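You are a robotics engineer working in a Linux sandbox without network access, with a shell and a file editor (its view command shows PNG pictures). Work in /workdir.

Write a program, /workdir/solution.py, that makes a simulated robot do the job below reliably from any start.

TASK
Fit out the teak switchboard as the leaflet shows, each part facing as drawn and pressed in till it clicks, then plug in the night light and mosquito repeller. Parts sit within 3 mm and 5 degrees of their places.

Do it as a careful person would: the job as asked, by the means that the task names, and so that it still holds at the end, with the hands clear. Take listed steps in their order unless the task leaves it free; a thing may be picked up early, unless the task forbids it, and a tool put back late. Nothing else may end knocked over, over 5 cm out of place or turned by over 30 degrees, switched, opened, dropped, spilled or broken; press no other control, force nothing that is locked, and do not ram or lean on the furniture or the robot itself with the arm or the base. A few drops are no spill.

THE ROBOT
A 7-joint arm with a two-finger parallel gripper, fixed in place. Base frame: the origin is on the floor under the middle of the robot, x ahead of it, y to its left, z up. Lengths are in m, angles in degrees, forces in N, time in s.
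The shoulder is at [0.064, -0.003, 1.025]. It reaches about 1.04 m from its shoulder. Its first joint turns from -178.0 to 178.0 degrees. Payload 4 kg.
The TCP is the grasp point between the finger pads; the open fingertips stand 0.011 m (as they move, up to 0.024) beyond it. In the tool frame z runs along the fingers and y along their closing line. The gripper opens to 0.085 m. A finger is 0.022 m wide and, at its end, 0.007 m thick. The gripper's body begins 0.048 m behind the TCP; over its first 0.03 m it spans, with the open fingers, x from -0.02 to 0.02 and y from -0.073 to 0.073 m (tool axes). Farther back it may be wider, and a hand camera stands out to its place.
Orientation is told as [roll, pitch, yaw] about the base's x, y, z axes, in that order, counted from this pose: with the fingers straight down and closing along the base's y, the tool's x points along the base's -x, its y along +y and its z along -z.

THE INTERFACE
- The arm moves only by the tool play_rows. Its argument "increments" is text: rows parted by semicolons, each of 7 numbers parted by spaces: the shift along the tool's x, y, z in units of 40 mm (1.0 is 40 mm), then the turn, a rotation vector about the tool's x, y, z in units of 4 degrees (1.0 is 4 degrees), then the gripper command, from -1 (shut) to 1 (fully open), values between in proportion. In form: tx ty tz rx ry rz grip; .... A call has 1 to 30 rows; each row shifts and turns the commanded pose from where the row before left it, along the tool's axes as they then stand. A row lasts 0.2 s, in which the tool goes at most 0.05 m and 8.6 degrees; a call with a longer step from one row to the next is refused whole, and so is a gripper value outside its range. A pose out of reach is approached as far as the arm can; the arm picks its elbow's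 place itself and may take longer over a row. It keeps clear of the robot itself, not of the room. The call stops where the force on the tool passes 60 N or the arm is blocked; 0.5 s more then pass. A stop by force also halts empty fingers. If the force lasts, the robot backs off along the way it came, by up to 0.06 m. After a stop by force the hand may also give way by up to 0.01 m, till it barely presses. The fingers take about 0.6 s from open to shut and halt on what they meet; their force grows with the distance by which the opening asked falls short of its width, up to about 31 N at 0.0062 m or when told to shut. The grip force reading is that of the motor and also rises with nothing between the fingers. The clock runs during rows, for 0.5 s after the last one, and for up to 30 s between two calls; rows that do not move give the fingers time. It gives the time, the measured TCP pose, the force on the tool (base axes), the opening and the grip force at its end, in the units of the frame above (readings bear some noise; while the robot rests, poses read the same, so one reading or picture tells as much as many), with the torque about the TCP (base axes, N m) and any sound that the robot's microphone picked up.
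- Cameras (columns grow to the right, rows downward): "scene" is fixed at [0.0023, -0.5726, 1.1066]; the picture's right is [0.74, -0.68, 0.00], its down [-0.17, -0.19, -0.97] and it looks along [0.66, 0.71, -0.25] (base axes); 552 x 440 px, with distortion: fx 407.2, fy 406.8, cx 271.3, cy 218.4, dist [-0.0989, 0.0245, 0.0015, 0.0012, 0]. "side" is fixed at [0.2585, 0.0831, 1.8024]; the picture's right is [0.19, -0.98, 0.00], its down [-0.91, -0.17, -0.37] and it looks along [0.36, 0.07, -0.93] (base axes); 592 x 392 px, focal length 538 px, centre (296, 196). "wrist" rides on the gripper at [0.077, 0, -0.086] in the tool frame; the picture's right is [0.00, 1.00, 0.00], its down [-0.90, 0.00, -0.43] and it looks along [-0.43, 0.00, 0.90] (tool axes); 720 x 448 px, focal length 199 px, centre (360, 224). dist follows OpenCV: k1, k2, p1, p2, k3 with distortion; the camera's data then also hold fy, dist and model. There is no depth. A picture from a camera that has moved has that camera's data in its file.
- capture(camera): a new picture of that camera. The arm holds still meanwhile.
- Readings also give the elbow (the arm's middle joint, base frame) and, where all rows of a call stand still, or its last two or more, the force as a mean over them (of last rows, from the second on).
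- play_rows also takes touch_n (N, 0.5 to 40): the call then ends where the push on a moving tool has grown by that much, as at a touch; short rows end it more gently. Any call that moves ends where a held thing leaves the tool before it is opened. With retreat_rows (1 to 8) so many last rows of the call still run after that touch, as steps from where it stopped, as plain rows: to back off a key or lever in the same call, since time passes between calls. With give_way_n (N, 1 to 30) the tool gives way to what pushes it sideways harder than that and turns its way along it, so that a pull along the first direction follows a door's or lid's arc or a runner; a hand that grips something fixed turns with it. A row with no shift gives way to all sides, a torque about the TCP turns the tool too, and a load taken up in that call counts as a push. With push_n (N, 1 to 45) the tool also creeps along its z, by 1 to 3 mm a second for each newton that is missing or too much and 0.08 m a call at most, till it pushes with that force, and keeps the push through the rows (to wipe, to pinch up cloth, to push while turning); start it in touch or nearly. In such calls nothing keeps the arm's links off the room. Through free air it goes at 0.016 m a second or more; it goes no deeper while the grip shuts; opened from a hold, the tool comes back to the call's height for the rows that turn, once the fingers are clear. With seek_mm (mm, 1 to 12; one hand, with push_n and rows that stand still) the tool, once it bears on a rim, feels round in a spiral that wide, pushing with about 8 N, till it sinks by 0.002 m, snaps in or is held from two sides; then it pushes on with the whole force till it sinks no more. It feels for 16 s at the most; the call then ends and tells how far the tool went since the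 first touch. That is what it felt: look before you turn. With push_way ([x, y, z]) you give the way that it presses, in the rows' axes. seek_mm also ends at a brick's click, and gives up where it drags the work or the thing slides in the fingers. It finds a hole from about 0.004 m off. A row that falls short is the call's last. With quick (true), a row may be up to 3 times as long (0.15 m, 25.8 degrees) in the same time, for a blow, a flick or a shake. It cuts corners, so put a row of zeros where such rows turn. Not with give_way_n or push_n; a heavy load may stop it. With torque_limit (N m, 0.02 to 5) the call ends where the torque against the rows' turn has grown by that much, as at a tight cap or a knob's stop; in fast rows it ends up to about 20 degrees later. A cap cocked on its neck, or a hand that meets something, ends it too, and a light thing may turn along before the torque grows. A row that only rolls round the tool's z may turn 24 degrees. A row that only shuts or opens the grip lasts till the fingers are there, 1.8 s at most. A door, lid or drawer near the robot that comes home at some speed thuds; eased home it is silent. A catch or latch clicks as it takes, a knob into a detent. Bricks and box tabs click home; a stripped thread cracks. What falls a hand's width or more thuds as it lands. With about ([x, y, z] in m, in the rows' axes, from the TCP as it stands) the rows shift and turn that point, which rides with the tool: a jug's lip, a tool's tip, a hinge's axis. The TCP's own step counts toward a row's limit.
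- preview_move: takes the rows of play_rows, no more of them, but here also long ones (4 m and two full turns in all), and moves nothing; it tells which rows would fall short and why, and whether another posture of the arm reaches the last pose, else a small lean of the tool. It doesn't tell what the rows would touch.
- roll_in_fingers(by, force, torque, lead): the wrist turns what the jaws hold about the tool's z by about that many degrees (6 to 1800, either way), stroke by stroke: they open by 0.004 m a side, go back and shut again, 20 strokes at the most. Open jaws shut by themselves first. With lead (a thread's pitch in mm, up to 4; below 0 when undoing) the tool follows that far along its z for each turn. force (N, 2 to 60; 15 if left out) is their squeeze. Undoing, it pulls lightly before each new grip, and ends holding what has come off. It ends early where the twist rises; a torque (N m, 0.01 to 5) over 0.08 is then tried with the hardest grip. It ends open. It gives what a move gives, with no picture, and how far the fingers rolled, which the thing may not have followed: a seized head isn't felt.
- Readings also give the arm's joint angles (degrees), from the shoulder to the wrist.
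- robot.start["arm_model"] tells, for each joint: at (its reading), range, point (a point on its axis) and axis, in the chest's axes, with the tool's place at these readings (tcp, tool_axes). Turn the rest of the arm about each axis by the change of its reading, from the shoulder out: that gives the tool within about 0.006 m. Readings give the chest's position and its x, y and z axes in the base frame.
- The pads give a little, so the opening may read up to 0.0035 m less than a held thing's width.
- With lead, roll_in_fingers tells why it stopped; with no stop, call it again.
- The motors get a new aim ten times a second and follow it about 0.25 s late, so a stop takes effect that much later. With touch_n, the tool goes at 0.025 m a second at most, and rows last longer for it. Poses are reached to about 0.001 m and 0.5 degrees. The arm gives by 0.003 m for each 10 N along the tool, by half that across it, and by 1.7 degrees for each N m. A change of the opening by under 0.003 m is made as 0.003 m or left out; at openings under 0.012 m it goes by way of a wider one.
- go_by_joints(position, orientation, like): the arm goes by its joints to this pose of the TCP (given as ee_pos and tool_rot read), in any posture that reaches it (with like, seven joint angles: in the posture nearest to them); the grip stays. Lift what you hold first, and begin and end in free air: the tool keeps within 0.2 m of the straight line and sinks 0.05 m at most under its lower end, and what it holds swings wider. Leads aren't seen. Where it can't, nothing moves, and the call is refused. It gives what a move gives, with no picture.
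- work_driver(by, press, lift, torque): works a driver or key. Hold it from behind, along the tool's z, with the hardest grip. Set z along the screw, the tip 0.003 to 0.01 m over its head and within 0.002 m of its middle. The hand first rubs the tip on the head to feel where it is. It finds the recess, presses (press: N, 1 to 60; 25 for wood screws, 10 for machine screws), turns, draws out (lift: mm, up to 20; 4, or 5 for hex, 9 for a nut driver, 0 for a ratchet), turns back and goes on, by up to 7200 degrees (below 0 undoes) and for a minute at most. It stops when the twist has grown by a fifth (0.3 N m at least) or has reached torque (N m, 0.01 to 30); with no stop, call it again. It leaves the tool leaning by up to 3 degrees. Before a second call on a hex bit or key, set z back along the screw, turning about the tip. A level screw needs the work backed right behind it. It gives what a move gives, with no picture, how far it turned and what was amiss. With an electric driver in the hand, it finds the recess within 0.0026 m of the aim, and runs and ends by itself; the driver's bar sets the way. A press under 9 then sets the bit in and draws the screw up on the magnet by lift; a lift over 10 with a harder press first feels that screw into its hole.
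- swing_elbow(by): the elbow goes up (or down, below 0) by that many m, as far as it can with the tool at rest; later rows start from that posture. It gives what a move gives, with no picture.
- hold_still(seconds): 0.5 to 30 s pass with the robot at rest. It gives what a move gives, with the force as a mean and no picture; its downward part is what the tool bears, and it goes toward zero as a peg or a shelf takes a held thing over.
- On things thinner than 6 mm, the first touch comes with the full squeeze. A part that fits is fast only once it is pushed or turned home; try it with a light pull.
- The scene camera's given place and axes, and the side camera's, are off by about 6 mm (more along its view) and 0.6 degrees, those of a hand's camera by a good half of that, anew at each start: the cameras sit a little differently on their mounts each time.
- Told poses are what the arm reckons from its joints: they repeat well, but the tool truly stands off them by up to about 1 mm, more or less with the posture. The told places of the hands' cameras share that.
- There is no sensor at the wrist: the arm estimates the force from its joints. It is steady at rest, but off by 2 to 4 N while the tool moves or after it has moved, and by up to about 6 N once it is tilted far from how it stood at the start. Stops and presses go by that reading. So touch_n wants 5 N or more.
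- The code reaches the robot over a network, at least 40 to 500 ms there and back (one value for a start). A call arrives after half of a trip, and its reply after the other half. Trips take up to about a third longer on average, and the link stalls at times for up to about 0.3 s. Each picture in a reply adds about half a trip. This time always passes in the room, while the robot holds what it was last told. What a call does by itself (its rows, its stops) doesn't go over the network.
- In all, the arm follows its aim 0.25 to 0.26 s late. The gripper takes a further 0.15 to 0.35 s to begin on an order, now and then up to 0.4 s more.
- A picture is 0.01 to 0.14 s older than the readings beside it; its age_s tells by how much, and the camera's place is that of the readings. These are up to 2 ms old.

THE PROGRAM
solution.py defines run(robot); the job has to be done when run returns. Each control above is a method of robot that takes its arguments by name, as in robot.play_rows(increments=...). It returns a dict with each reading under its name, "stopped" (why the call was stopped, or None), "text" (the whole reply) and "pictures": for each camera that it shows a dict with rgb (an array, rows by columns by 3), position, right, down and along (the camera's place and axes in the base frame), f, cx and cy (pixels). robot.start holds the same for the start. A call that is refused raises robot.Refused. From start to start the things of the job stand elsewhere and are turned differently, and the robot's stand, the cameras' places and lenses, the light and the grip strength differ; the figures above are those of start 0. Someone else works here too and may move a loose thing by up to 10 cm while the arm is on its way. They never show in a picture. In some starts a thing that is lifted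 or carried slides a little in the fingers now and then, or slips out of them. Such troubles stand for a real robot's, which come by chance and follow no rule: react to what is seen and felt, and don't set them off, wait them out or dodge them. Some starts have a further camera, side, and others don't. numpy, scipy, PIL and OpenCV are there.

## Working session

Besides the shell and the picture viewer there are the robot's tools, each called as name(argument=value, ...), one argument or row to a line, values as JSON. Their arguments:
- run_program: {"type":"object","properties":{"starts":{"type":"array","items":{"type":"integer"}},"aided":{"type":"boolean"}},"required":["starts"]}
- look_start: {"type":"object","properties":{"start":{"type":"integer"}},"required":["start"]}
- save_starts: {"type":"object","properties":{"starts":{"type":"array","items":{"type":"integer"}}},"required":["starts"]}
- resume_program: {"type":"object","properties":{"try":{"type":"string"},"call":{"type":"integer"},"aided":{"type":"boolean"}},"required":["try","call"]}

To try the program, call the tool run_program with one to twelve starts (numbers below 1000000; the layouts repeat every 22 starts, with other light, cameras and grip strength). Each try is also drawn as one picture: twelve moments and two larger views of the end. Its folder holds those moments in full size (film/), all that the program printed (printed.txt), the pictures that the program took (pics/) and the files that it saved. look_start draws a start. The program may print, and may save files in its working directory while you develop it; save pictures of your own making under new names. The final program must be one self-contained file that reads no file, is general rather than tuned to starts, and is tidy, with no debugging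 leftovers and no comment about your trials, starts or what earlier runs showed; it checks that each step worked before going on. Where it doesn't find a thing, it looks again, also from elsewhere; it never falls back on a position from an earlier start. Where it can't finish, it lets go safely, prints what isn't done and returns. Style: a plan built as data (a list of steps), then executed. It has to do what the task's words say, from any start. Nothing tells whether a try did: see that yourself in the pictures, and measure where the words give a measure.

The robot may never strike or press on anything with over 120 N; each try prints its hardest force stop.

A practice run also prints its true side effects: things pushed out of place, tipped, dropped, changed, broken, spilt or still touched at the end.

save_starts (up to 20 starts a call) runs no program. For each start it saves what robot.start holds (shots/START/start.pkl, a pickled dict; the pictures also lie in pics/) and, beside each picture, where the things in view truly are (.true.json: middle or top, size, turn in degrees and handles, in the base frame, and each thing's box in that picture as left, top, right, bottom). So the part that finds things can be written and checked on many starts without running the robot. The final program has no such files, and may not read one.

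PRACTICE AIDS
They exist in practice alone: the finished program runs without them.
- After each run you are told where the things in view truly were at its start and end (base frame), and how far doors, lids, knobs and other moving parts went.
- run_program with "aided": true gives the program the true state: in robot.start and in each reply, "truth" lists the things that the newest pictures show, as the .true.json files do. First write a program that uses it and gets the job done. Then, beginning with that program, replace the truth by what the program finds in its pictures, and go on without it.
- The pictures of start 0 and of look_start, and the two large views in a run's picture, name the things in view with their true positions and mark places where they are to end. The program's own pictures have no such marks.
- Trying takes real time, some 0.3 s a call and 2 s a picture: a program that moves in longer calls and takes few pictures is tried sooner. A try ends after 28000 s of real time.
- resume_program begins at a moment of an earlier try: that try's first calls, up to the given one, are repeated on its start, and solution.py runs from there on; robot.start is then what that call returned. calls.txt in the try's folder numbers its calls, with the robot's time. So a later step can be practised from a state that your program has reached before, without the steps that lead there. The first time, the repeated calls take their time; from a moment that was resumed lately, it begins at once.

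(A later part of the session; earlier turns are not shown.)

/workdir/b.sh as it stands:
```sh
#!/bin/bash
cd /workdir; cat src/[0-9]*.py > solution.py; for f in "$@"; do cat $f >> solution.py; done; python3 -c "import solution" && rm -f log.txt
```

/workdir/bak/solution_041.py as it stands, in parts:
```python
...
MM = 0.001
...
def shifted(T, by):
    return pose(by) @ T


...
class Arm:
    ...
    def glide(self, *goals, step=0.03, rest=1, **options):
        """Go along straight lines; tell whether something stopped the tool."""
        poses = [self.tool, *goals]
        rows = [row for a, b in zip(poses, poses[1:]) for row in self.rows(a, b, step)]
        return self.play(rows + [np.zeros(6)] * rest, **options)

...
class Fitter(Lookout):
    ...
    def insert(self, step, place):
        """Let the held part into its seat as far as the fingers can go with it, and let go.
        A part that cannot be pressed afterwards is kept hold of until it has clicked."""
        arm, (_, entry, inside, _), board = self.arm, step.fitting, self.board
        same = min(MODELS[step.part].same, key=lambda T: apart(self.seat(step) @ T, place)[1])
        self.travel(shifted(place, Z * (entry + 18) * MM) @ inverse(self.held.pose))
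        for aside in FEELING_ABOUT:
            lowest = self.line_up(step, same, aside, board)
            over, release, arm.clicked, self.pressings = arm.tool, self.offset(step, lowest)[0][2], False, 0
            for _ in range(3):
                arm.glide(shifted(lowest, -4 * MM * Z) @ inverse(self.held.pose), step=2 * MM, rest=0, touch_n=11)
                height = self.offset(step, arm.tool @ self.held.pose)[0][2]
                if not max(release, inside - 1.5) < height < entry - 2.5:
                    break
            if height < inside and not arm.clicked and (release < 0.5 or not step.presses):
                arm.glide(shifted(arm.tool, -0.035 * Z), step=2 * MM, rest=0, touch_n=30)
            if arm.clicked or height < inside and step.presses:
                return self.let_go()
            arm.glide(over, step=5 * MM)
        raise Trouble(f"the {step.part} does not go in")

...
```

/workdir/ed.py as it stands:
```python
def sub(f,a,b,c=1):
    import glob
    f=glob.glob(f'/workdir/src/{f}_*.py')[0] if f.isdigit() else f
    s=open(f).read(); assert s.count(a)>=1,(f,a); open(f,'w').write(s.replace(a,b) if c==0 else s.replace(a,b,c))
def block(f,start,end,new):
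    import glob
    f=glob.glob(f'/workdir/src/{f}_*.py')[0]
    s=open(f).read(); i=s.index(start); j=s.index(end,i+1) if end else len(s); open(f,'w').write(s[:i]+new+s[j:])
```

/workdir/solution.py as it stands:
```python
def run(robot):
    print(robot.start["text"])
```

```bash
cd /workdir && python3 - <<'EOF'
from ed import *
sub('60','arm.glide(shifted(arm.tool, -0.035 * Z), step=2 * MM, rest=0, touch_n=30)','arm.glide(shifted(arm.tool, -0.035 * Z), step=1.2 * MM, rest=0, touch_n=30)')
EOF
./b.sh && awk 'length>120' solution.py | wc -l && wc -l solution.py && cp solution.py bak/solution_044.py && cp -r src bak/src_1840; diff bak/solution_041.py solution.py
```

```text
0
1849 solution.py
1726c1726
<                 arm.glide(shifted(arm.tool, -0.035 * Z), step=2 * MM, rest=0, touch_n=30)
---
>                 arm.glide(shifted(arm.tool, -0.035 * Z), step=1.2 * MM, rest=0, touch_n=30)
```

run_program(
  starts=[5017,5018,5019,5020,5021,5022,5023,5024],
)

```text
start 5017: the program ran to its end; ended at 1822 s after 783 calls; force stops 0; side effects: none; picture: runs/044_start5017/film.png
truly, at the start (base frame, m): rocker module middle [0.513, 0.546, 0.758], turned -69.0 degrees; rocker module middle [0.61, 0.465, 0.758], turned 123.0 degrees; rocker module middle [0.655, -0.082, 0.758], turned 7.0 degrees; rocker module middle [0.516, -0.261, 0.754], turned -86.0 degrees; fuse module middle [0.598, 0.401, 0.758], turned 59.0 degrees; indicator module middle [0.768, 0.277, 0.758], turned 73.0 degrees; fan regulator module middle [0.636, 0.562, 0.77], turned -87.0 degrees; two-pin module middle [0.661, -0.024, 0.758], turned -8.0 degrees; three-pin module middle [0.596, -0.042, 0.765], turned -94.0 degrees; cover frame middle [0.537, 0.19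, 0.761], turned -90.0 degrees; porcelain fuse carrier middle [0.704, 0.402, 0.758], turned 90.0 degrees; regulator cap middle [0.553, -0.143, 0.756], turned -156.0 degrees; night light middle [0.445, 0.034, 0.749], turned 156.0 degrees; mosquito repeller middle [0.658, -0.185, 0.767], turned -73.0 degrees
truly, at the end (base frame, m): rocker module middle [0.667, 0.112, 0.791], turned -90.0 degrees; rocker module middle [0.668, 0.266, 0.791], turned -90.0 degrees; rocker module middle [0.667, 0.24, 0.791], turned -89.0 degrees; rocker module middle [0.667, 0.164, 0.791], turned -90.0 degrees; fuse module middle [0.668, 0.318, 0.789], turned -90.0 degrees; indicator module middle [0.667, 0.292, 0.79], turned 91.0 degrees; fan regulator module middle [0.667, 0.202, 0.794], turned -90.0 degrees; two-pin module middle [0.667, 0.138, 0.789], turned -91.0 degrees; three-pin module middle [0.667, 0.074, 0.789], turned -90.0 degrees; cover frame middle [0.667, 0.19, 0.797], turned 90.0 degrees; porcelain fuse carrier middle [0.668, 0.318, 0.812], turned -90.0 degrees; regulator cap middle [0.667, 0.202, 0.816], turned 129.0 degrees; night light middle [0.668, 0.138, 0.826], turned -91.0 degrees; mosquito repeller middle [0.668, 0.074, 0.818], turned -90.0 degrees; teak switch case middle [0.667, 0.19, 0.769], turned -90.0 degrees; switchboard work board middle [0.647, 0.19, 0.749], turned -90.0 degrees

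start 5018: the program ran to its end; ended at 2289 s after 808 calls; force stops 0; side effects: none; picture: runs/044_start5018/film.png
truly, at the start (base frame, m): rocker module middle [0.452, 0.4, 0.758], turned -81.0 degrees; rocker module middle [0.529, 0.339, 0.758], turned 102.0 degrees; rocker module middle [0.529, -0.114, 0.758], turned -116.0 degrees; rocker module middle [0.477, -0.281, 0.758], turned -52.0 degrees; fuse module middle [0.644, 0.232, 0.758], turned 147.0 degrees; indicator module middle [0.539, 0.398, 0.758], turned -111.0 degrees; fan regulator module middle [0.422, 0.511, 0.77], turned 20.0 degrees; two-pin module middle [0.45, -0.08, 0.758], turned -27.0 degrees; three-pin module middle [0.357, -0.074, 0.76], turned -54.0 degrees; cover frame middle [0.437, 0.14, 0.761], turned -90.0 degrees; porcelain fuse carrier middle [0.623, 0.455, 0.758], turned 112.0 degrees; regulator cap middle [0.526, -0.212, 0.756], turned -27.0 degrees; night light middle [0.633, -0.052, 0.761], turned 143.0 degrees; mosquito repeller middle [0.642, -0.251, 0.767], turned -31.0 degrees
truly, at the end (base frame, m): rocker module middle [0.567, 0.114, 0.791], turned -90.0 degrees; rocker module middle [0.567, 0.062, 0.792], turned -90.0 degrees; rocker module middle [0.567, 0.19, 0.791], turned -90.0 degrees; rocker module middle [0.567, 0.216, 0.791], turned -90.0 degrees; fuse module middle [0.567, 0.268, 0.789], turned 90.0 degrees; indicator module middle [0.567, 0.242, 0.79], turned -90.0 degrees; fan regulator module middle [0.567, 0.152, 0.794], turned -90.0 degrees; two-pin module middle [0.567, 0.088, 0.789], turned -90.0 degrees; three-pin module middle [0.567, 0.024, 0.789], turned -90.0 degrees; cover frame middle [0.567, 0.14, 0.797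], turned 90.0 degrees; porcelain fuse carrier middle [0.568, 0.268, 0.812], turned -90.0 degrees; regulator cap middle [0.567, 0.152, 0.816], turned -102.0 degrees; night light middle [0.568, 0.088, 0.826], turned -90.0 degrees; mosquito repeller middle [0.567, 0.024, 0.818], turned -90.0 degrees; teak switch case middle [0.567, 0.14, 0.769], turned -90.0 degrees; switchboard work board middle [0.547, 0.14, 0.749], turned -90.0 degrees
cover frame: the arm was stopped: stopped in row 3: the held thing left the tool; the commanded pose is now the measured one
cover frame: the cover frame slipped out of the fingers

start 5019: the program ran to its end; ended at 1896 s after 782 calls; force stops 0; side effects: none; picture: runs/044_start5019/film.png
truly, at the start (base frame, m): rocker module middle [0.579, 0.367, 0.758], turned 63.0 degrees; rocker module middle [0.548, 0.489, 0.758], turned -177.0 degrees; rocker module middle [0.405, -0.166, 0.752], turned -180.0 degrees; rocker module middle [0.545, -0.23, 0.758], turned -25.0 degrees; fuse module middle [0.609, 0.466, 0.758], turned 108.0 degrees; indicator module middle [0.506, 0.3, 0.758], turned 42.0 degrees; fan regulator module middle [0.504, 0.419, 0.77], turned 166.0 degrees; two-pin module middle [0.524, -0.11, 0.758], turned 10.0 degrees; three-pin module middle [0.585, -0.136, 0.765], turned 134.0 degrees; cover frame middle [0.487, 0.09, 0.761], turned -90.0 degrees; porcelain fuse carrier middle [0.714, 0.32, 0.758], turned 47.0 degrees; regulator cap middle [0.447, -0.255, 0.756], turned -33.0 degrees; night light middle [0.657, -0.106, 0.761], turned -4.0 degrees; mosquito repeller middle [0.694, -0.288, 0.767], turned -82.0 degrees; teak switch case middle [0.617, 0.09, 0.769], turned -90.0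 degrees; switchboard work board middle [0.597, 0.09, 0.749], turned -90.0 degrees
truly, at the end (base frame, m): rocker module middle [0.617, 0.012, 0.791], turned -89.0 degrees; rocker module middle [0.617, 0.14, 0.791], turned -90.0 degrees; rocker module middle [0.617, 0.064, 0.791], turned -90.0 degrees; rocker module middle [0.617, 0.166, 0.791], turned -90.0 degrees; fuse module middle [0.617, 0.218, 0.789], turned 89.0 degrees; indicator module middle [0.617, 0.192, 0.79], turned -89.0 degrees; fan regulator module middle [0.617, 0.102, 0.794], turned -90.0 degrees; two-pin module middle [0.617, 0.038, 0.789], turned 89.0 degrees; three-pin module middle [0.617, -0.026, 0.789], turned -90.0 degrees; cover frame middle [0.617, 0.09, 0.797], turned 90.0 degrees; porcelain fuse carrier middle [0.618, 0.218, 0.812], turned -91.0 degrees; regulator cap middle [0.617, 0.102, 0.816], turned -95.0 degrees; night light middle [0.618, 0.038, 0.826], turned 89.0 degrees; mosquito repeller middle [0.617, -0.026, 0.818], turned -90.0 degrees; teak switch case middle [0.617, 0.09, 0.769], turned -90.0 degrees; switchboard work board middle [0.597, 0.09, 0.749], turned -90.0 degrees
rocker: the rocker is not where it was

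start 5020: the program ran to its end; ended at 1641 s after 696 calls; force stops 0; side effects: none; picture: runs/044_start5020/film.png
truly, at the start (base frame, m): rocker module middle [0.539, 0.336, 0.758], turned -118.0 degrees; rocker module middle [0.65, 0.437, 0.758], turned 78.0 degrees; rocker module middle [0.484, -0.185, 0.758], turned -44.0 degrees; rocker module middle [0.464, -0.313, 0.754], turned -169.0 degrees; fuse module middle [0.619, 0.376, 0.758], turned -13.0 degrees; indicator module middle [0.795, 0.13, 0.758], turned 48.0 degrees; fan regulator module middle [0.53, 0.399, 0.77], turned 73.0 degrees; two-pin module middle [0.457, -0.04, 0.752], turned -180.0 degrees; three-pin module middle [0.645, -0.131, 0.765], turned -5.0 degrees; cover frame middle [0.537, 0.09, 0.761], turned -90.0 degrees; porcelain fuse carrier middle [0.769, 0.234, 0.758], turned -159.0 degrees; regulator cap middle [0.584, -0.328, 0.756], turned -50.0 degrees; night light middle [0.709, -0.155, 0.782], turned -90.0 degrees; mosquito repeller middle [0.659, -0.227, 0.767], turned 156.0 degrees
truly, at the end (base frame, m): rocker module middle [0.668, 0.012, 0.791], turned -91.0 degrees; rocker module middle [0.668, 0.14, 0.791], turned -90.0 degrees; rocker module middle [0.668, 0.064, 0.791], turned -90.0 degrees; rocker module middle [0.668, 0.166, 0.791], turned -90.0 degrees; fuse module middle [0.668, 0.218, 0.789], turned -90.0 degrees; indicator module middle [0.668, 0.192, 0.79], turned -90.0 degrees; fan regulator module middle [0.668, 0.102, 0.794], turned -90.0 degrees; two-pin module middle [0.668, 0.038, 0.789], turned -90.0 degrees; three-pin module middle [0.668, -0.026, 0.789], turned -90.0 degrees; cover frame middle [0.668, 0.09, 0.797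], turned 90.0 degrees; porcelain fuse carrier middle [0.668, 0.218, 0.812], turned -90.0 degrees; regulator cap middle [0.668, 0.102, 0.816], turned -110.0 degrees; night light middle [0.668, 0.038, 0.826], turned 90.0 degrees; mosquito repeller middle [0.668, -0.026, 0.818], turned -90.0 degrees; teak switch case middle [0.668, 0.09, 0.769], turned -90.0 degrees; switchboard work board middle [0.647, 0.09, 0.749], turned -90.0 degrees

start 5021: the program ran to its end; ended at 1660 s after 721 calls; force stops 0; side effects: none; picture: runs/044_start5021/film.png
truly, at the start (base frame, m): rocker module middle [0.692, 0.284, 0.758], turned 157.0 degrees; rocker module middle [0.638, 0.435, 0.758], turned -140.0 degrees; rocker module middle [0.5, -0.214, 0.754], turned -172.0 degrees; rocker module middle [0.704, -0.296, 0.758], turned -112.0 degrees; fuse module middle [0.832, 0.041, 0.758], turned 29.0 degrees; indicator module middle [0.587, 0.283, 0.758], turned -180.0 degrees; fan regulator module middle [0.567, 0.406, 0.77], turned -40.0 degrees; two-pin module middle [0.508, -0.137, 0.753], turned 163.0 degrees; three-pin module middle [0.667, -0.195, 0.765], turned -90.0 degrees; cover frame middle [0.587, 0.04, 0.761], turned -90.0 degrees; porcelain fuse carrier middle [0.749, 0.387, 0.758], turned 139.0 degrees; regulator cap middle [0.682, -0.366, 0.756], turned 103.0 degrees; night light middle [0.759, -0.205, 0.782], turned -90.0 degrees; mosquito repeller middle [0.802, -0.368, 0.767], turned 125.0 degrees; teak switch case middle [0.717, 0.04, 0.769], turned -90.0 degrees; switchboard work board middle [0.697, 0.04, 0.749], turned -90.0 degrees
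truly, at the end (base frame, m): rocker module middle [0.718, 0.014, 0.792], turned -90.0 degrees; rocker module middle [0.718, 0.116, 0.791], turned -89.0 degrees; rocker module middle [0.718, -0.038, 0.792], turned -90.0 degrees; rocker module middle [0.718, 0.09, 0.791], turned -90.0 degrees; fuse module middle [0.718, 0.168, 0.789], turned -90.0 degrees; indicator module middle [0.718, 0.142, 0.79], turned -89.0 degrees; fan regulator module middle [0.718, 0.052, 0.794], turned -90.0 degrees; two-pin module middle [0.718, -0.012, 0.789], turned -90.0 degrees; three-pin module middle [0.718, -0.076, 0.789], turned -90.0 degrees; cover frame middle [0.718, 0.04, 0.797], turned 90.0 degrees; porcelain fuse carrier middle [0.718, 0.168, 0.812], turned -90.0 degrees; regulator cap middle [0.718, 0.052, 0.816], turned 41.0 degrees; night light middle [0.718, -0.012, 0.826], turned -90.0 degrees; mosquito repeller middle [0.718, -0.076, 0.818], turned -90.0 degrees; teak switch case middle [0.718, 0.04, 0.769], turned -90.0 degrees; switchboard work board middle [0.697, 0.04, 0.749], turned -90.0 degrees

start 5022: the program ran to its end; ended at 1980 s after 760 calls; force stops 0; side effects: none; picture: runs/044_start5022/film.png
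truly, at the start (base frame, m): rocker module middle [0.527, 0.365, 0.767], turned -90.0 degrees; rocker module middle [0.636, 0.4, 0.758], turned 27.0 degrees; rocker module middle [0.558, -0.18, 0.758], turned 39.0 degrees; rocker module middle [0.634, -0.333, 0.758], turned -174.0 degrees; fuse module middle [0.595, 0.094, 0.758], turned -3.0 degrees; indicator module middle [0.593, 0.467, 0.758], turned -167.0 degrees; fan regulator module middle [0.595, 0.305, 0.77], turned -34.0 degrees; two-pin module middle [0.465, -0.074, 0.754], turned -171.0 degrees; three-pin module middle [0.436, -0.153, 0.757], turned 89.0 degrees; cover frame middle [0.537, 0.09, 0.761], turned -90.0 degrees; porcelain fuse carrier middle [0.682, 0.293, 0.758], turned 70.0 degrees; regulator cap middle [0.625, -0.237, 0.756], turned -5.0 degrees; night light middle [0.66, -0.177, 0.761], turned -88.0 degrees; mosquito repeller middle [0.699, -0.303, 0.767], turned -117.0 degrees; teak switch case middle [0.667, 0.09, 0.769], turned -90.0 degrees; switchboard work board middle [0.647, 0.09, 0.749], turned -90.0 degrees
truly, at the end (base frame, m): rocker module middle [0.668, 0.064, 0.791], turned -90.0 degrees; rocker module middle [0.668, 0.14, 0.791], turned -91.0 degrees; rocker module middle [0.668, 0.012, 0.791], turned -90.0 degrees; rocker module middle [0.668, 0.166, 0.791], turned -90.0 degrees; fuse module middle [0.668, 0.218, 0.789], turned -90.0 degrees; indicator module middle [0.668, 0.192, 0.79], turned -90.0 degrees; fan regulator module middle [0.668, 0.102, 0.795], turned -90.0 degrees; two-pin module middle [0.668, 0.038, 0.789], turned -91.0 degrees; three-pin module middle [0.668, -0.026, 0.789], turned -90.0 degrees; cover frame middle [0.668, 0.09, 0.797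], turned 90.0 degrees; porcelain fuse carrier middle [0.668, 0.218, 0.812], turned -90.0 degrees; regulator cap middle [0.668, 0.102, 0.816], turned -71.0 degrees; night light middle [0.668, 0.038, 0.826], turned 89.0 degrees; mosquito repeller middle [0.668, -0.026, 0.818], turned -90.0 degrees; teak switch case middle [0.668, 0.09, 0.769], turned -90.0 degrees; switchboard work board middle [0.647, 0.09, 0.749], turned -90.0 degrees
rocker: the rocker is not where it was

start 5023: the program ran to its end; ended at 1568 s after 668 calls; force stops 0; side effects: none; picture: runs/044_start5023/film.png
truly, at the start (base frame, m): rocker module middle [0.559, 0.346, 0.758], turned -9.0 degrees; rocker module middle [0.667, 0.47, 0.767], turned 0.0 degrees; rocker module middle [0.614, -0.128, 0.758], turned 6.0 degrees; rocker module middle [0.68, -0.148, 0.758], turned 146.0 degrees; fuse module middle [0.686, 0.36, 0.758], turned -4.0 degrees; indicator module middle [0.649, 0.537, 0.758], turned 126.0 degrees; fan regulator module middle [0.577, 0.49, 0.77], turned -90.0 degrees; two-pin module middle [0.503, -0.022, 0.75], turned 170.0 degrees; three-pin module middle [0.694, -0.075, 0.765], turned 41.0 degrees; cover frame middle [0.587, 0.14, 0.761], turned -90.0 degrees; porcelain fuse carrier middle [0.705, 0.432, 0.758], turned -175.0 degrees; regulator cap middle [0.505, 0.093, 0.748], turned 76.0 degrees; night light middle [0.759, -0.105, 0.782], turned -90.0 degrees; mosquito repeller middle [0.832, -0.211, 0.767], turned -40.0 degrees
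truly, at the end (base frame, m): rocker module middle [0.718, 0.216, 0.791], turned -90.0 degrees; rocker module middle [0.718, 0.062, 0.791], turned -90.0 degrees; rocker module middle [0.718, 0.19, 0.791], turned -90.0 degrees; rocker module middle [0.717, 0.114, 0.792], turned -90.0 degrees; fuse module middle [0.718, 0.268, 0.789], turned -90.0 degrees; indicator module middle [0.718, 0.242, 0.79], turned -91.0 degrees; fan regulator module middle [0.718, 0.152, 0.794], turned -90.0 degrees; two-pin module middle [0.718, 0.088, 0.789], turned -91.0 degrees; three-pin module middle [0.718, 0.024, 0.789], turned -90.0 degrees; cover frame middle [0.718, 0.14, 0.797], turned 90.0 degrees; porcelain fuse carrier middle [0.718, 0.268, 0.812], turned -90.0 degrees; regulator cap middle [0.718, 0.152, 0.816], turned -178.0 degrees; night light middle [0.718, 0.088, 0.826], turned 89.0 degrees; mosquito repeller middle [0.718, 0.024, 0.818], turned -90.0 degrees; teak switch case middle [0.718, 0.14, 0.769], turned -90.0 degrees; switchboard work board middle [0.697, 0.14, 0.749], turned -90.0 degrees

start 5024: the program ran to its end; ended at 1686 s after 714 calls; force stops 0; side effects: none; picture: runs/044_start5024/film.png
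truly, at the start (base frame, m): rocker module middle [0.321, 0.586, 0.758], turned -115.0 degrees; rocker module middle [0.272, 0.557, 0.758], turned -119.0 degrees; rocker module middle [0.68, 0.065, 0.767], turned -45.0 degrees; rocker module middle [0.734, 0.026, 0.758], turned -138.0 degrees; fuse module middle [0.399, 0.525, 0.758], turned -120.0 degrees; indicator module middle [0.375, 0.43, 0.758], turned -67.0 degrees; fan regulator module middle [0.342, 0.495, 0.77], turned 55.0 degrees; two-pin module middle [0.638, 0.107, 0.765], turned -45.0 degrees; three-pin module middle [0.733, 0.174, 0.765], turned 77.0 degrees; cover frame middle [0.493, 0.266, 0.761], turned -45.0 degrees; porcelain fuse carrier middle [0.435, 0.631, 0.758], turned -111.0 degrees; regulator cap middle [0.764, -0.067, 0.756], turned 147.0 degrees; night light middle [0.589, 0.037, 0.749], turned -135.0 degrees; mosquito repeller middle [0.855, 0.09, 0.767], turned 14.0 degrees; teak switch case middle [0.585, 0.358, 0.769], turned -45.0 degrees
truly, at the end (base frame, m): rocker module middle [0.55, 0.394, 0.791], turned -45.0 degrees; rocker module middle [0.604, 0.34, 0.791], turned -45.0 degrees; rocker module middle [0.641, 0.304, 0.791], turned -45.0 degrees; rocker module middle [0.532, 0.413, 0.791], turned -45.0 degrees; fuse module middle [0.495, 0.449, 0.789], turned -45.0 degrees; indicator module middle [0.513, 0.431, 0.79], turned 136.0 degrees; fan regulator module middle [0.577, 0.367, 0.795], turned -45.0 degrees; two-pin module middle [0.622, 0.322, 0.789], turned -45.0 degrees; three-pin module middle [0.668, 0.277, 0.789], turned -45.0 degrees; cover frame middle [0.585, 0.359, 0.797], turned 135.0 degrees; porcelain fuse carrier middle [0.495, 0.45, 0.812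], turned 135.0 degrees; regulator cap middle [0.577, 0.367, 0.816], turned 110.0 degrees; night light middle [0.623, 0.322, 0.826], turned 135.0 degrees; mosquito repeller middle [0.668, 0.277, 0.818], turned -45.0 degrees; teak switch case middle [0.585, 0.359, 0.769], turned -45.0 degrees; switchboard work board middle [0.571, 0.344, 0.749], turned -45.0 degrees
```

View /workdir/runs/044_start5018/film.png

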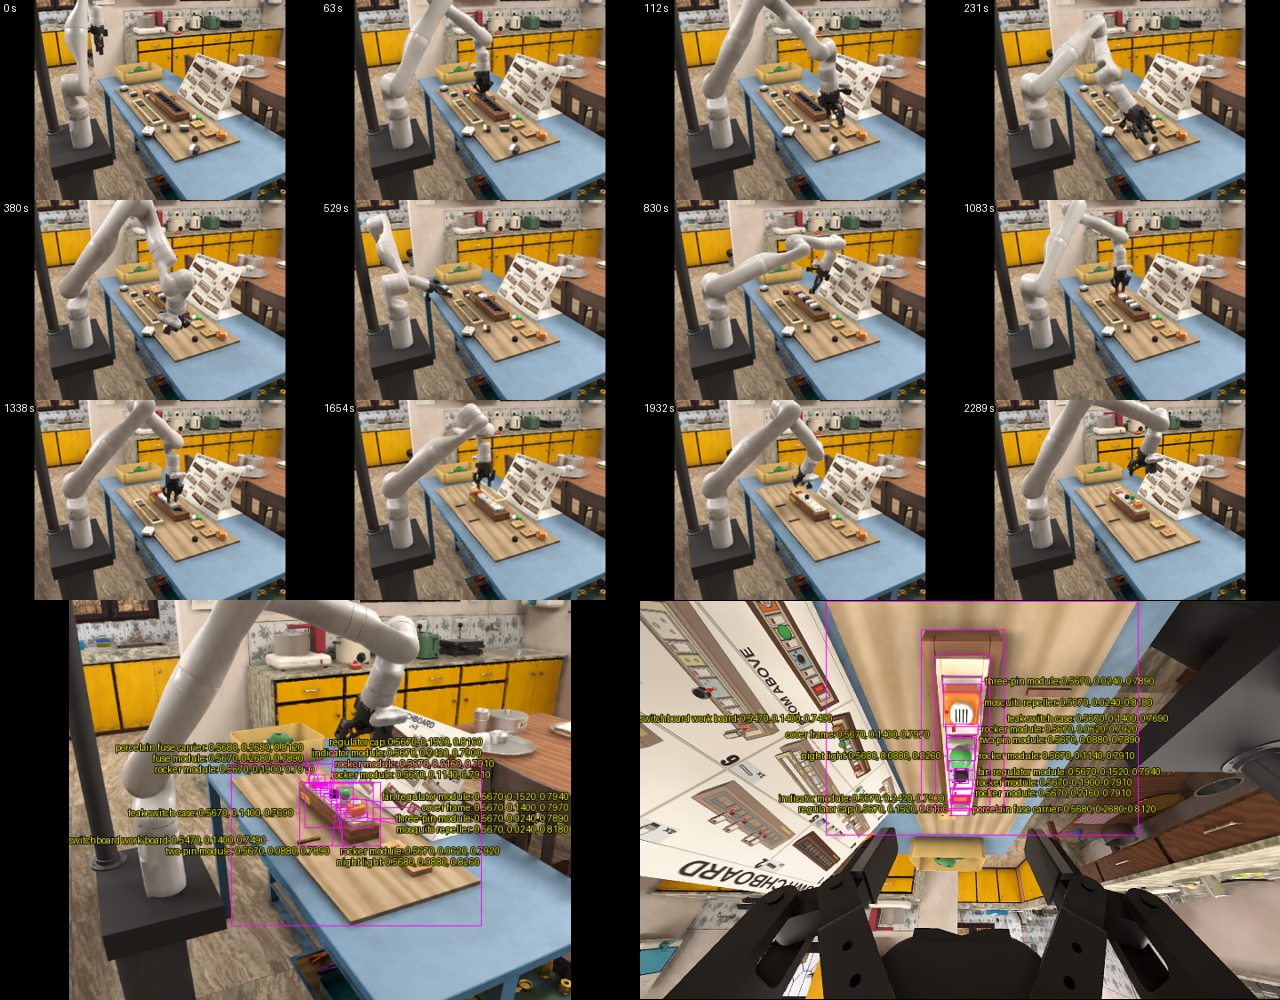

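run_program(
  starts=[5025,5026,5027,5028,5029,5030,5031,5032],
)

```text
start 5025: the program ran to its end; ended at 1441 s after 635 calls; force stops 0; side effects: none; picture: runs/045_start5025/film.png
truly, at the start (base frame, m): rocker module middle [0.527, 0.315, 0.767], turned -90.0 degrees; rocker module middle [0.66, 0.431, 0.758], turned 82.0 degrees; rocker module middle [0.527, -0.235, 0.767], turned -90.0 degrees; rocker module middle [0.628, -0.327, 0.758], turned 152.0 degrees; fuse module middle [0.512, 0.436, 0.758], turned 82.0 degrees; indicator module middle [0.767, 0.11, 0.758], turned -33.0 degrees; fan regulator module middle [0.558, 0.375, 0.77], turned 26.0 degrees; two-pin module middle [0.457, -0.153, 0.751], turned 177.0 degrees; three-pin module middle [0.59, -0.173, 0.765], turned -47.0 degrees; cover frame middle [0.537, 0.04, 0.761], turned -90.0 degrees; porcelain fuse carrier middle [0.738, 0.348, 0.758], turned 76.0 degrees; regulator cap middle [0.484, -0.294, 0.756], turned -173.0 degrees; night light middle [0.709, -0.205, 0.782], turned -90.0 degrees; mosquito repeller middle [0.736, -0.373, 0.767], turned 132.0 degrees
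truly, at the end (base frame, m): rocker module middle [0.668, 0.014, 0.791], turned -90.0 degrees; rocker module middle [0.668, 0.09, 0.791], turned -91.0 degrees; rocker module middle [0.668, -0.038, 0.791], turned -90.0 degrees; rocker module middle [0.667, 0.116, 0.791], turned -90.0 degrees; fuse module middle [0.668, 0.168, 0.789], turned -90.0 degrees; indicator module middle [0.668, 0.142, 0.79], turned -90.0 degrees; fan regulator module middle [0.668, 0.052, 0.795], turned -90.0 degrees; two-pin module middle [0.668, -0.012, 0.789], turned 90.0 degrees; three-pin module middle [0.668, -0.076, 0.789], turned -90.0 degrees; cover frame middle [0.668, 0.04, 0.797], turned 90.0 degrees; porcelain fuse carrier middle [0.668, 0.168, 0.812], turned -90.0 degrees; regulator cap middle [0.668, 0.052, 0.816], turned 128.0 degrees; night light middle [0.668, -0.012, 0.826], turned -90.0 degrees; mosquito repeller middle [0.668, -0.076, 0.818], turned -90.0 degrees; teak switch case middle [0.668, 0.04, 0.769], turned -90.0 degrees; switchboard work board middle [0.647, 0.04, 0.749], turned -90.0 degrees

start 5026: the program ran to its end; ended at 1499 s after 667 calls; force stops 0; side effects: none; picture: runs/045_start5026/film.png
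truly, at the start (base frame, m): rocker module middle [0.469, 0.473, 0.758], turned 150.0 degrees; rocker module middle [0.554, 0.443, 0.758], turned -152.0 degrees; rocker module middle [0.397, -0.034, 0.754], turned -177.0 degrees; rocker module middle [0.482, -0.31, 0.758], turned 37.0 degrees; fuse module middle [0.558, 0.381, 0.758], turned -82.0 degrees; indicator module middle [0.507, 0.321, 0.758], turned 79.0 degrees; fan regulator module middle [0.597, 0.303, 0.77], turned -93.0 degrees; two-pin module middle [0.447, -0.175, 0.758], turned 59.0 degrees; three-pin module middle [0.519, -0.152, 0.765], turned -94.0 degrees; cover frame middle [0.487, 0.09, 0.761], turned -90.0 degrees; porcelain fuse carrier middle [0.618, 0.437, 0.758], turned -110.0 degrees; regulator cap middle [0.558, -0.321, 0.756], turned 110.0 degrees; night light middle [0.659, -0.155, 0.782], turned -90.0 degrees; mosquito repeller middle [0.739, -0.258, 0.767], turned 54.0 degrees
truly, at the end (base frame, m): rocker module middle [0.617, 0.064, 0.791], turned -90.0 degrees; rocker module middle [0.617, 0.14, 0.791], turned -90.0 degrees; rocker module middle [0.617, 0.012, 0.791], turned -90.0 degrees; rocker module middle [0.617, 0.166, 0.791], turned -90.0 degrees; fuse module middle [0.617, 0.218, 0.789], turned 90.0 degrees; indicator module middle [0.617, 0.192, 0.79], turned -90.0 degrees; fan regulator module middle [0.617, 0.102, 0.794], turned -90.0 degrees; two-pin module middle [0.617, 0.038, 0.789], turned -90.0 degrees; three-pin module middle [0.617, -0.026, 0.789], turned -89.0 degrees; cover frame middle [0.617, 0.09, 0.797], turned 90.0 degrees; porcelain fuse carrier middle [0.618, 0.218, 0.812], turned -90.0 degrees; regulator cap middle [0.617, 0.102, 0.816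], turned 47.0 degrees; night light middle [0.618, 0.038, 0.826], turned 90.0 degrees; mosquito repeller middle [0.617, -0.026, 0.818], turned -89.0 degrees; teak switch case middle [0.617, 0.09, 0.769], turned -90.0 degrees; switchboard work board middle [0.597, 0.09, 0.749], turned -90.0 degrees

start 5027: the program ran to its end; ended at 1654 s after 669 calls; force stops 0; side effects: none; picture: runs/045_start5027/film.png
truly, at the start (base frame, m): rocker module middle [0.501, 0.53, 0.758], turned -79.0 degrees; rocker module middle [0.581, 0.391, 0.758], turned -148.0 degrees; rocker module middle [0.477, -0.135, 0.767], turned -90.0 degrees; rocker module middle [0.412, 0.117, 0.754], turned -166.0 degrees; fuse module middle [0.726, 0.177, 0.758], turned -64.0 degrees; indicator module middle [0.477, 0.355, 0.766], turned -90.0 degrees; fan regulator module middle [0.486, 0.465, 0.77], turned -90.0 degrees; two-pin module middle [0.477, -0.075, 0.765], turned -90.0 degrees; three-pin module middle [0.549, -0.11, 0.765], turned 80.0 degrees; cover frame middle [0.487, 0.14, 0.761], turned -90.0 degrees; porcelain fuse carrier middle [0.625, 0.545, 0.758], turned 44.0 degrees; regulator cap middle [0.482, -0.26, 0.756], turned -177.0 degrees; night light middle [0.659, -0.105, 0.782], turned -90.0 degrees; mosquito repeller middle [0.622, -0.337, 0.756], turned -91.0 degrees
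truly, at the end (base frame, m): rocker module middle [0.618, 0.114, 0.791], turned -91.0 degrees; rocker module middle [0.618, 0.216, 0.791], turned -91.0 degrees; rocker module middle [0.618, 0.062, 0.791], turned -90.0 degrees; rocker module middle [0.618, 0.19, 0.791], turned -91.0 degrees; fuse module middle [0.618, 0.268, 0.789], turned -90.0 degrees; indicator module middle [0.618, 0.242, 0.79], turned -90.0 degrees; fan regulator module middle [0.618, 0.152, 0.795], turned -90.0 degrees; two-pin module middle [0.618, 0.088, 0.789], turned 90.0 degrees; three-pin module middle [0.618, 0.024, 0.789], turned -90.0 degrees; cover frame middle [0.618, 0.14, 0.797], turned 90.0 degrees; porcelain fuse carrier middle [0.618, 0.268, 0.812], turned -90.0 degrees; regulator cap middle [0.618, 0.152, 0.816], turned 118.0 degrees; night light middle [0.618, 0.088, 0.826], turned -90.0 degrees; mosquito repeller middle [0.618, 0.024, 0.818], turned -90.0 degrees; teak switch case middle [0.618, 0.14, 0.769], turned -90.0 degrees; switchboard work board middle [0.597, 0.14, 0.749], turned -90.0 degrees
fuse carrier: the fuse carrier is not where it was

start 5028: the program ran to its end; ended at 1873 s after 777 calls; force stops 0; side effects: none; picture: runs/045_start5028/film.png
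truly, at the start (base frame, m): rocker module middle [0.577, 0.365, 0.767], turned -90.0 degrees; rocker module middle [0.694, 0.389, 0.758], turned 128.0 degrees; rocker module middle [0.577, -0.185, 0.767], turned -90.0 degrees; rocker module middle [0.519, -0.016, 0.756], turned -169.0 degrees; fuse module middle [0.649, 0.326, 0.758], turned 8.0 degrees; indicator module middle [0.577, 0.305, 0.766], turned -90.0 degrees; fan regulator module middle [0.664, 0.461, 0.77], turned -178.0 degrees; two-pin module middle [0.598, -0.119, 0.758], turned 132.0 degrees; three-pin module middle [0.693, -0.146, 0.765], turned -106.0 degrees; cover frame middle [0.587, 0.09, 0.761], turned -90.0 degrees; porcelain fuse carrier middle [0.717, 0.314, 0.758], turned -151.0 degrees; regulator cap middle [0.606, -0.374, 0.748], turned -176.0 degrees; night light middle [0.513, -0.075, 0.755], turned 180.0 degrees; mosquito repeller middle [0.731, -0.33, 0.767], turned -154.0 degrees
truly, at the end (base frame, m): rocker module middle [0.718, 0.064, 0.791], turned -90.0 degrees; rocker module middle [0.718, 0.14, 0.791], turned -90.0 degrees; rocker module middle [0.718, 0.012, 0.791], turned -90.0 degrees; rocker module middle [0.718, 0.166, 0.792], turned -90.0 degrees; fuse module middle [0.718, 0.218, 0.789], turned -90.0 degrees; indicator module middle [0.718, 0.192, 0.79], turned -90.0 degrees; fan regulator module middle [0.718, 0.102, 0.794], turned -90.0 degrees; two-pin module middle [0.718, 0.038, 0.789], turned 90.0 degrees; three-pin module middle [0.718, -0.026, 0.789], turned -90.0 degrees; cover frame middle [0.718, 0.09, 0.797], turned 90.0 degrees; porcelain fuse carrier middle [0.718, 0.218, 0.812], turned -90.0 degrees; regulator cap middle [0.718, 0.102,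 0.816], turned 99.0 degrees; night light middle [0.718, 0.038, 0.826], turned 90.0 degrees; mosquito repeller middle [0.718, -0.026, 0.818], turned -90.0 degrees; teak switch case middle [0.718, 0.09, 0.769], turned -90.0 degrees; switchboard work board middle [0.698, 0.09, 0.749], turned -90.0 degrees
two-pin socket: the two-pin socket is not where it was

start 5029: the program ran to its end; ended at 1603 s after 632 calls; force stops 0; side effects: none; picture: runs/045_start5029/film.png
truly, at the start (base frame, m): rocker module middle [0.527, 0.315, 0.767], turned -90.0 degrees; rocker module middle [0.641, 0.399, 0.758], turned 84.0 degrees; rocker module middle [0.546, -0.204, 0.758], turned 43.0 degrees; rocker module middle [0.464, -0.279, 0.754], turned 180.0 degrees; fuse module middle [0.588, 0.262, 0.758], turned -160.0 degrees; indicator module middle [0.527, 0.255, 0.766], turned -90.0 degrees; fan regulator module middle [0.542, 0.37, 0.77], turned -161.0 degrees; two-pin module middle [0.462, -0.083, 0.753], turned 170.0 degrees; three-pin module middle [0.617, -0.195, 0.765], turned -90.0 degrees; cover frame middle [0.537, 0.04, 0.761], turned -90.0 degrees; porcelain fuse carrier middle [0.662, 0.339, 0.758], turned -51.0 degrees; regulator cap middle [0.623, -0.348, 0.756], turned -46.0 degrees; night light middle [0.466, -0.217, 0.756], turned 180.0 degrees; mosquito repeller middle [0.699, -0.373, 0.767], turned -46.0 degrees; teak switch case middle [0.667, 0.04, 0.769], turned -90.0 degrees; switchboard work board middle [0.647, 0.04, 0.749], turned -90.0 degrees
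truly, at the end (base frame, m): rocker module middle [0.668, -0.038, 0.791], turned -90.0 degrees; rocker module middle [0.668, 0.09, 0.791], turned -90.0 degrees; rocker module middle [0.668, 0.116, 0.791], turned -90.0 degrees; rocker module middle [0.668, 0.014, 0.791], turned -90.0 degrees; fuse module middle [0.668, 0.168, 0.789], turned -90.0 degrees; indicator module middle [0.668, 0.142, 0.79], turned -89.0 degrees; fan regulator module middle [0.668, 0.052, 0.794], turned -90.0 degrees; two-pin module middle [0.668, -0.012, 0.789], turned 90.0 degrees; three-pin module middle [0.668, -0.076, 0.789], turned -90.0 degrees; cover frame middle [0.668, 0.04, 0.797], turned 90.0 degrees; porcelain fuse carrier middle [0.668, 0.168, 0.812], turned -90.0 degrees; regulator cap middle [0.668, 0.052, 0.816], turned -108.0 degrees; night light middle [0.668, -0.012, 0.826], turned -90.0 degrees; mosquito repeller middle [0.668, -0.076, 0.818], turned -90.0 degrees; teak switch case middle [0.668, 0.04, 0.769], turned -90.0 degrees; switchboard work board middle [0.647, 0.04, 0.749], turned -90.0 degrees

start 5030: the program ran to its end; ended at 1716 s after 684 calls; force stops 0; side effects: none; picture: runs/045_start5030/film.png
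truly, at the start (base frame, m): rocker module middle [0.476, 0.343, 0.758], turned -20.0 degrees; rocker module middle [0.567, 0.47, 0.767], turned 0.0 degrees; rocker module middle [0.429, -0.133, 0.758], turned 158.0 degrees; rocker module middle [0.463, -0.293, 0.758], turned 156.0 degrees; fuse module middle [0.532, 0.537, 0.758], turned 162.0 degrees; indicator module middle [0.74, 0.127, 0.758], turned 41.0 degrees; fan regulator module middle [0.475, 0.438, 0.77], turned -153.0 degrees; two-pin module middle [0.429, -0.073, 0.758], turned -94.0 degrees; three-pin module middle [0.567, -0.095, 0.765], turned -90.0 degrees; cover frame middle [0.487, 0.14, 0.761], turned -90.0 degrees; porcelain fuse carrier middle [0.626, 0.485, 0.758], turned 14.0 degrees; regulator cap middle [0.564, -0.263, 0.756], turned 21.0 degrees; night light middle [0.659, -0.105, 0.782], turned -90.0 degrees; mosquito repeller middle [0.743, -0.188, 0.767], turned -86.0 degrees; teak switch case middle [0.617, 0.14, 0.769], turned -90.0 degrees; switchboard work board middle [0.597, 0.14, 0.749], turned -90.0 degrees
truly, at the end (base frame, m): rocker module middle [0.618, 0.19, 0.791], turned -90.0 degrees; rocker module middle [0.618, 0.062, 0.791], turned -90.0 degrees; rocker module middle [0.618, 0.114, 0.791], turned -90.0 degrees; rocker module middle [0.618, 0.216, 0.791], turned -91.0 degrees; fuse module middle [0.618, 0.268, 0.789], turned -90.0 degrees; indicator module middle [0.618, 0.242, 0.79], turned -90.0 degrees; fan regulator module middle [0.618, 0.152, 0.794], turned -90.0 degrees; two-pin module middle [0.618, 0.088, 0.789], turned -90.0 degrees; three-pin module middle [0.618, 0.024, 0.789], turned -90.0 degrees; cover frame middle [0.618, 0.14, 0.797],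 turned 90.0 degrees; porcelain fuse carrier middle [0.618, 0.268, 0.812], turned -90.0 degrees; regulator cap middle [0.618, 0.152, 0.816], turned -48.0 degrees; night light middle [0.618, 0.088, 0.826], turned -90.0 degrees; mosquito repeller middle [0.618, 0.024, 0.818], turned -90.0 degrees; teak switch case middle [0.618, 0.14, 0.769], turned -90.0 degrees; switchboard work board middle [0.597, 0.14, 0.749], turned -90.0 degrees
two-pin socket: the two-pin socket has shifted too far in the fingers

start 5031: the program ran to its end; ended at 2015 s after 780 calls; force stops 0; side effects: none; picture: runs/045_start5031/film.png
truly, at the start (base frame, m): rocker module middle [0.46, 0.455, 0.758], turned 115.0 degrees; rocker module middle [0.567, 0.52, 0.767], turned 0.0 degrees; rocker module middle [0.665, 0.003, 0.758], turned -72.0 degrees; rocker module middle [0.529, -0.19, 0.758], turned -82.0 degrees; fuse module middle [0.58, 0.46, 0.758], turned 120.0 degrees; indicator module middle [0.506, 0.392, 0.758], turned -156.0 degrees; fan regulator module middle [0.509, 0.549, 0.77], turned -125.0 degrees; two-pin module middle [0.408, 0.002, 0.752], turned 180.0 degrees; three-pin module middle [0.508, -0.067, 0.765], turned -84.0 degrees; cover frame middle [0.487, 0.19, 0.761], turned -90.0 degrees; porcelain fuse carrier middle [0.745, 0.35, 0.758], turned -58.0 degrees; regulator cap middle [0.553, -0.243, 0.756], turned 108.0 degrees; night light middle [0.659, -0.055, 0.782], turned -90.0 degrees; mosquito repeller middle [0.708, -0.136, 0.767], turned -24.0 degrees; teak switch case middle [0.617, 0.19, 0.769], turned -90.0 degrees; switchboard work board middle [0.597, 0.19, 0.749], turned -90.0 degrees
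truly, at the end (base frame, m): rocker module middle [0.617, 0.24, 0.791], turned -90.0 degrees; rocker module middle [0.617, 0.112, 0.791], turned -90.0 degrees; rocker module middle [0.617, 0.164, 0.791], turned -89.0 degrees; rocker module middle [0.617, 0.266, 0.791], turned -90.0 degrees; fuse module middle [0.617, 0.318, 0.789], turned 90.0 degrees; indicator module middle [0.617, 0.292, 0.79], turned -90.0 degrees; fan regulator module middle [0.617, 0.202, 0.794], turned -90.0 degrees; two-pin module middle [0.617, 0.138, 0.789], turned 90.0 degrees; three-pin module middle [0.617, 0.074, 0.789], turned -90.0 degrees; cover frame middle [0.617, 0.19, 0.797], turned 90.0 degrees; porcelain fuse carrier middle [0.618, 0.318, 0.812], turned 90.0 degrees; regulator cap middle [0.617, 0.202, 0.816], turned 39.0 degrees; night light middle [0.618, 0.138, 0.826], turned -90.0 degrees; mosquito repeller middle [0.617, 0.074, 0.818], turned -90.0 degrees; teak switch case middle [0.617, 0.19, 0.769], turned -90.0 degrees; switchboard work board middle [0.597, 0.19, 0.749], turned -90.0 degrees
fuse carrier: the switchboard is not where it was

start 5032: the program ran to its end; ended at 1709 s after 734 calls; force stops 0; side effects: none; picture: runs/045_start5032/film.png
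truly, at the start (base frame, m): rocker module middle [0.5, 0.467, 0.758], turned -84.0 degrees; rocker module middle [0.484, 0.531, 0.758], turned 180.0 degrees; rocker module middle [0.455, -0.019, 0.758], turned 118.0 degrees; rocker module middle [0.484, -0.109, 0.758], turned -24.0 degrees; fuse module middle [0.663, 0.264, 0.758], turned 60.0 degrees; indicator module middle [0.427, 0.405, 0.766], turned -90.0 degrees; fan regulator module middle [0.427, 0.54, 0.77], turned -90.0 degrees; two-pin module middle [0.355, -0.051, 0.746], turned 176.0 degrees; three-pin module middle [0.36, 0.033, 0.76], turned -34.0 degrees; cover frame middle [0.437, 0.19, 0.761], turned -90.0 degrees; porcelain fuse carrier middle [0.566, 0.583, 0.758], turned 31.0 degrees; regulator cap middle [0.436, -0.127, 0.756], turned 159.0 degrees; night light middle [0.609, -0.055, 0.782], turned -90.0 degrees; mosquito repeller middle [0.583, -0.183, 0.773], turned 160.0 degrees; teak switch case middle [0.567, 0.19, 0.769], turned -90.0 degrees; switchboard work board middle [0.547, 0.19, 0.749], turned -90.0 degrees
truly, at the end (base frame, m): rocker module middle [0.568, 0.266, 0.791], turned -89.0 degrees; rocker module middle [0.568, 0.164, 0.791], turned -90.0 degrees; rocker module middle [0.567, 0.24, 0.792], turned -90.0 degrees; rocker module middle [0.568, 0.112, 0.791], turned -90.0 degrees; fuse module middle [0.568, 0.318, 0.789], turned -91.0 degrees; indicator module middle [0.568, 0.292, 0.79], turned -90.0 degrees; fan regulator module middle [0.568, 0.202, 0.795], turned -90.0 degrees; two-pin module middle [0.568, 0.138, 0.789], turned -90.0 degrees; three-pin module middle [0.568, 0.074, 0.789], turned -90.0 degrees; cover frame middle [0.568, 0.19, 0.797], turned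 90.0 degrees; porcelain fuse carrier middle [0.568, 0.318, 0.812], turned -91.0 degrees; regulator cap middle [0.568, 0.202, 0.816], turned -70.0 degrees; night light middle [0.568, 0.138, 0.826], turned -90.0 degrees; mosquito repeller middle [0.568, 0.074, 0.818], turned -90.0 degrees; teak switch case middle [0.568, 0.19, 0.769], turned -90.0 degrees; switchboard work board middle [0.547, 0.19, 0.749], turned -90.0 degrees
rocker: the rocker is not where it was
```

```bash
cd /workdir && cmp solution.py runs/045_start5032/solution.py && cmp solution.py runs/044_start5017/solution.py && echo same-as-tested; grep -n -i -E "open\(|pickle|truth|imwrite|\.save|debug|TODO|trial|start [0-9]|earlier run" solution.py; grep -n "print(" solution.py; grep -n -E "^(import|from) " solution.py; sed -n 1,14p solution.py
```

```text
same-as-tested
1807:                print(f"{step.part}: {trouble}")
1847:        print(f"Stopped: {trouble}. Not done: {', '.join(step.part for step in to_do)}.")
8:import itertools
9:from collections import Counter, namedtuple
10:from contextlib import suppress
11:from copy import copy
12:from functools import cache, cached_property
14:import cv2
15:import numpy as np
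16:from scipy.ndimage import gaussian_filter
17:from scipy.optimize import linear_sum_assignment
18:from scipy.spatial import ConvexHull
19:from scipy.spatial.transform import Rotation
"""Fit out the teak switchboard as the leaflet shows, then plug in the night light and the mosquito repeller.

The hand camera finds the board and the loose parts by fitting shape models to its pictures. Each part is
fetched (and laid down and taken anew until it can be held the right way), lined up over its place by sight,
let in, pressed home and checked. The order of the work is the list PLAN at the end of the file.
Models are given in millimetres, all else in metres; poses are 4 x 4 matrices in the robot's base frame.
"""
import itertools
from collections import Counter, namedtuple
from contextlib import suppress
from copy import copy
from functools import cache, cached_property

import cv2
```

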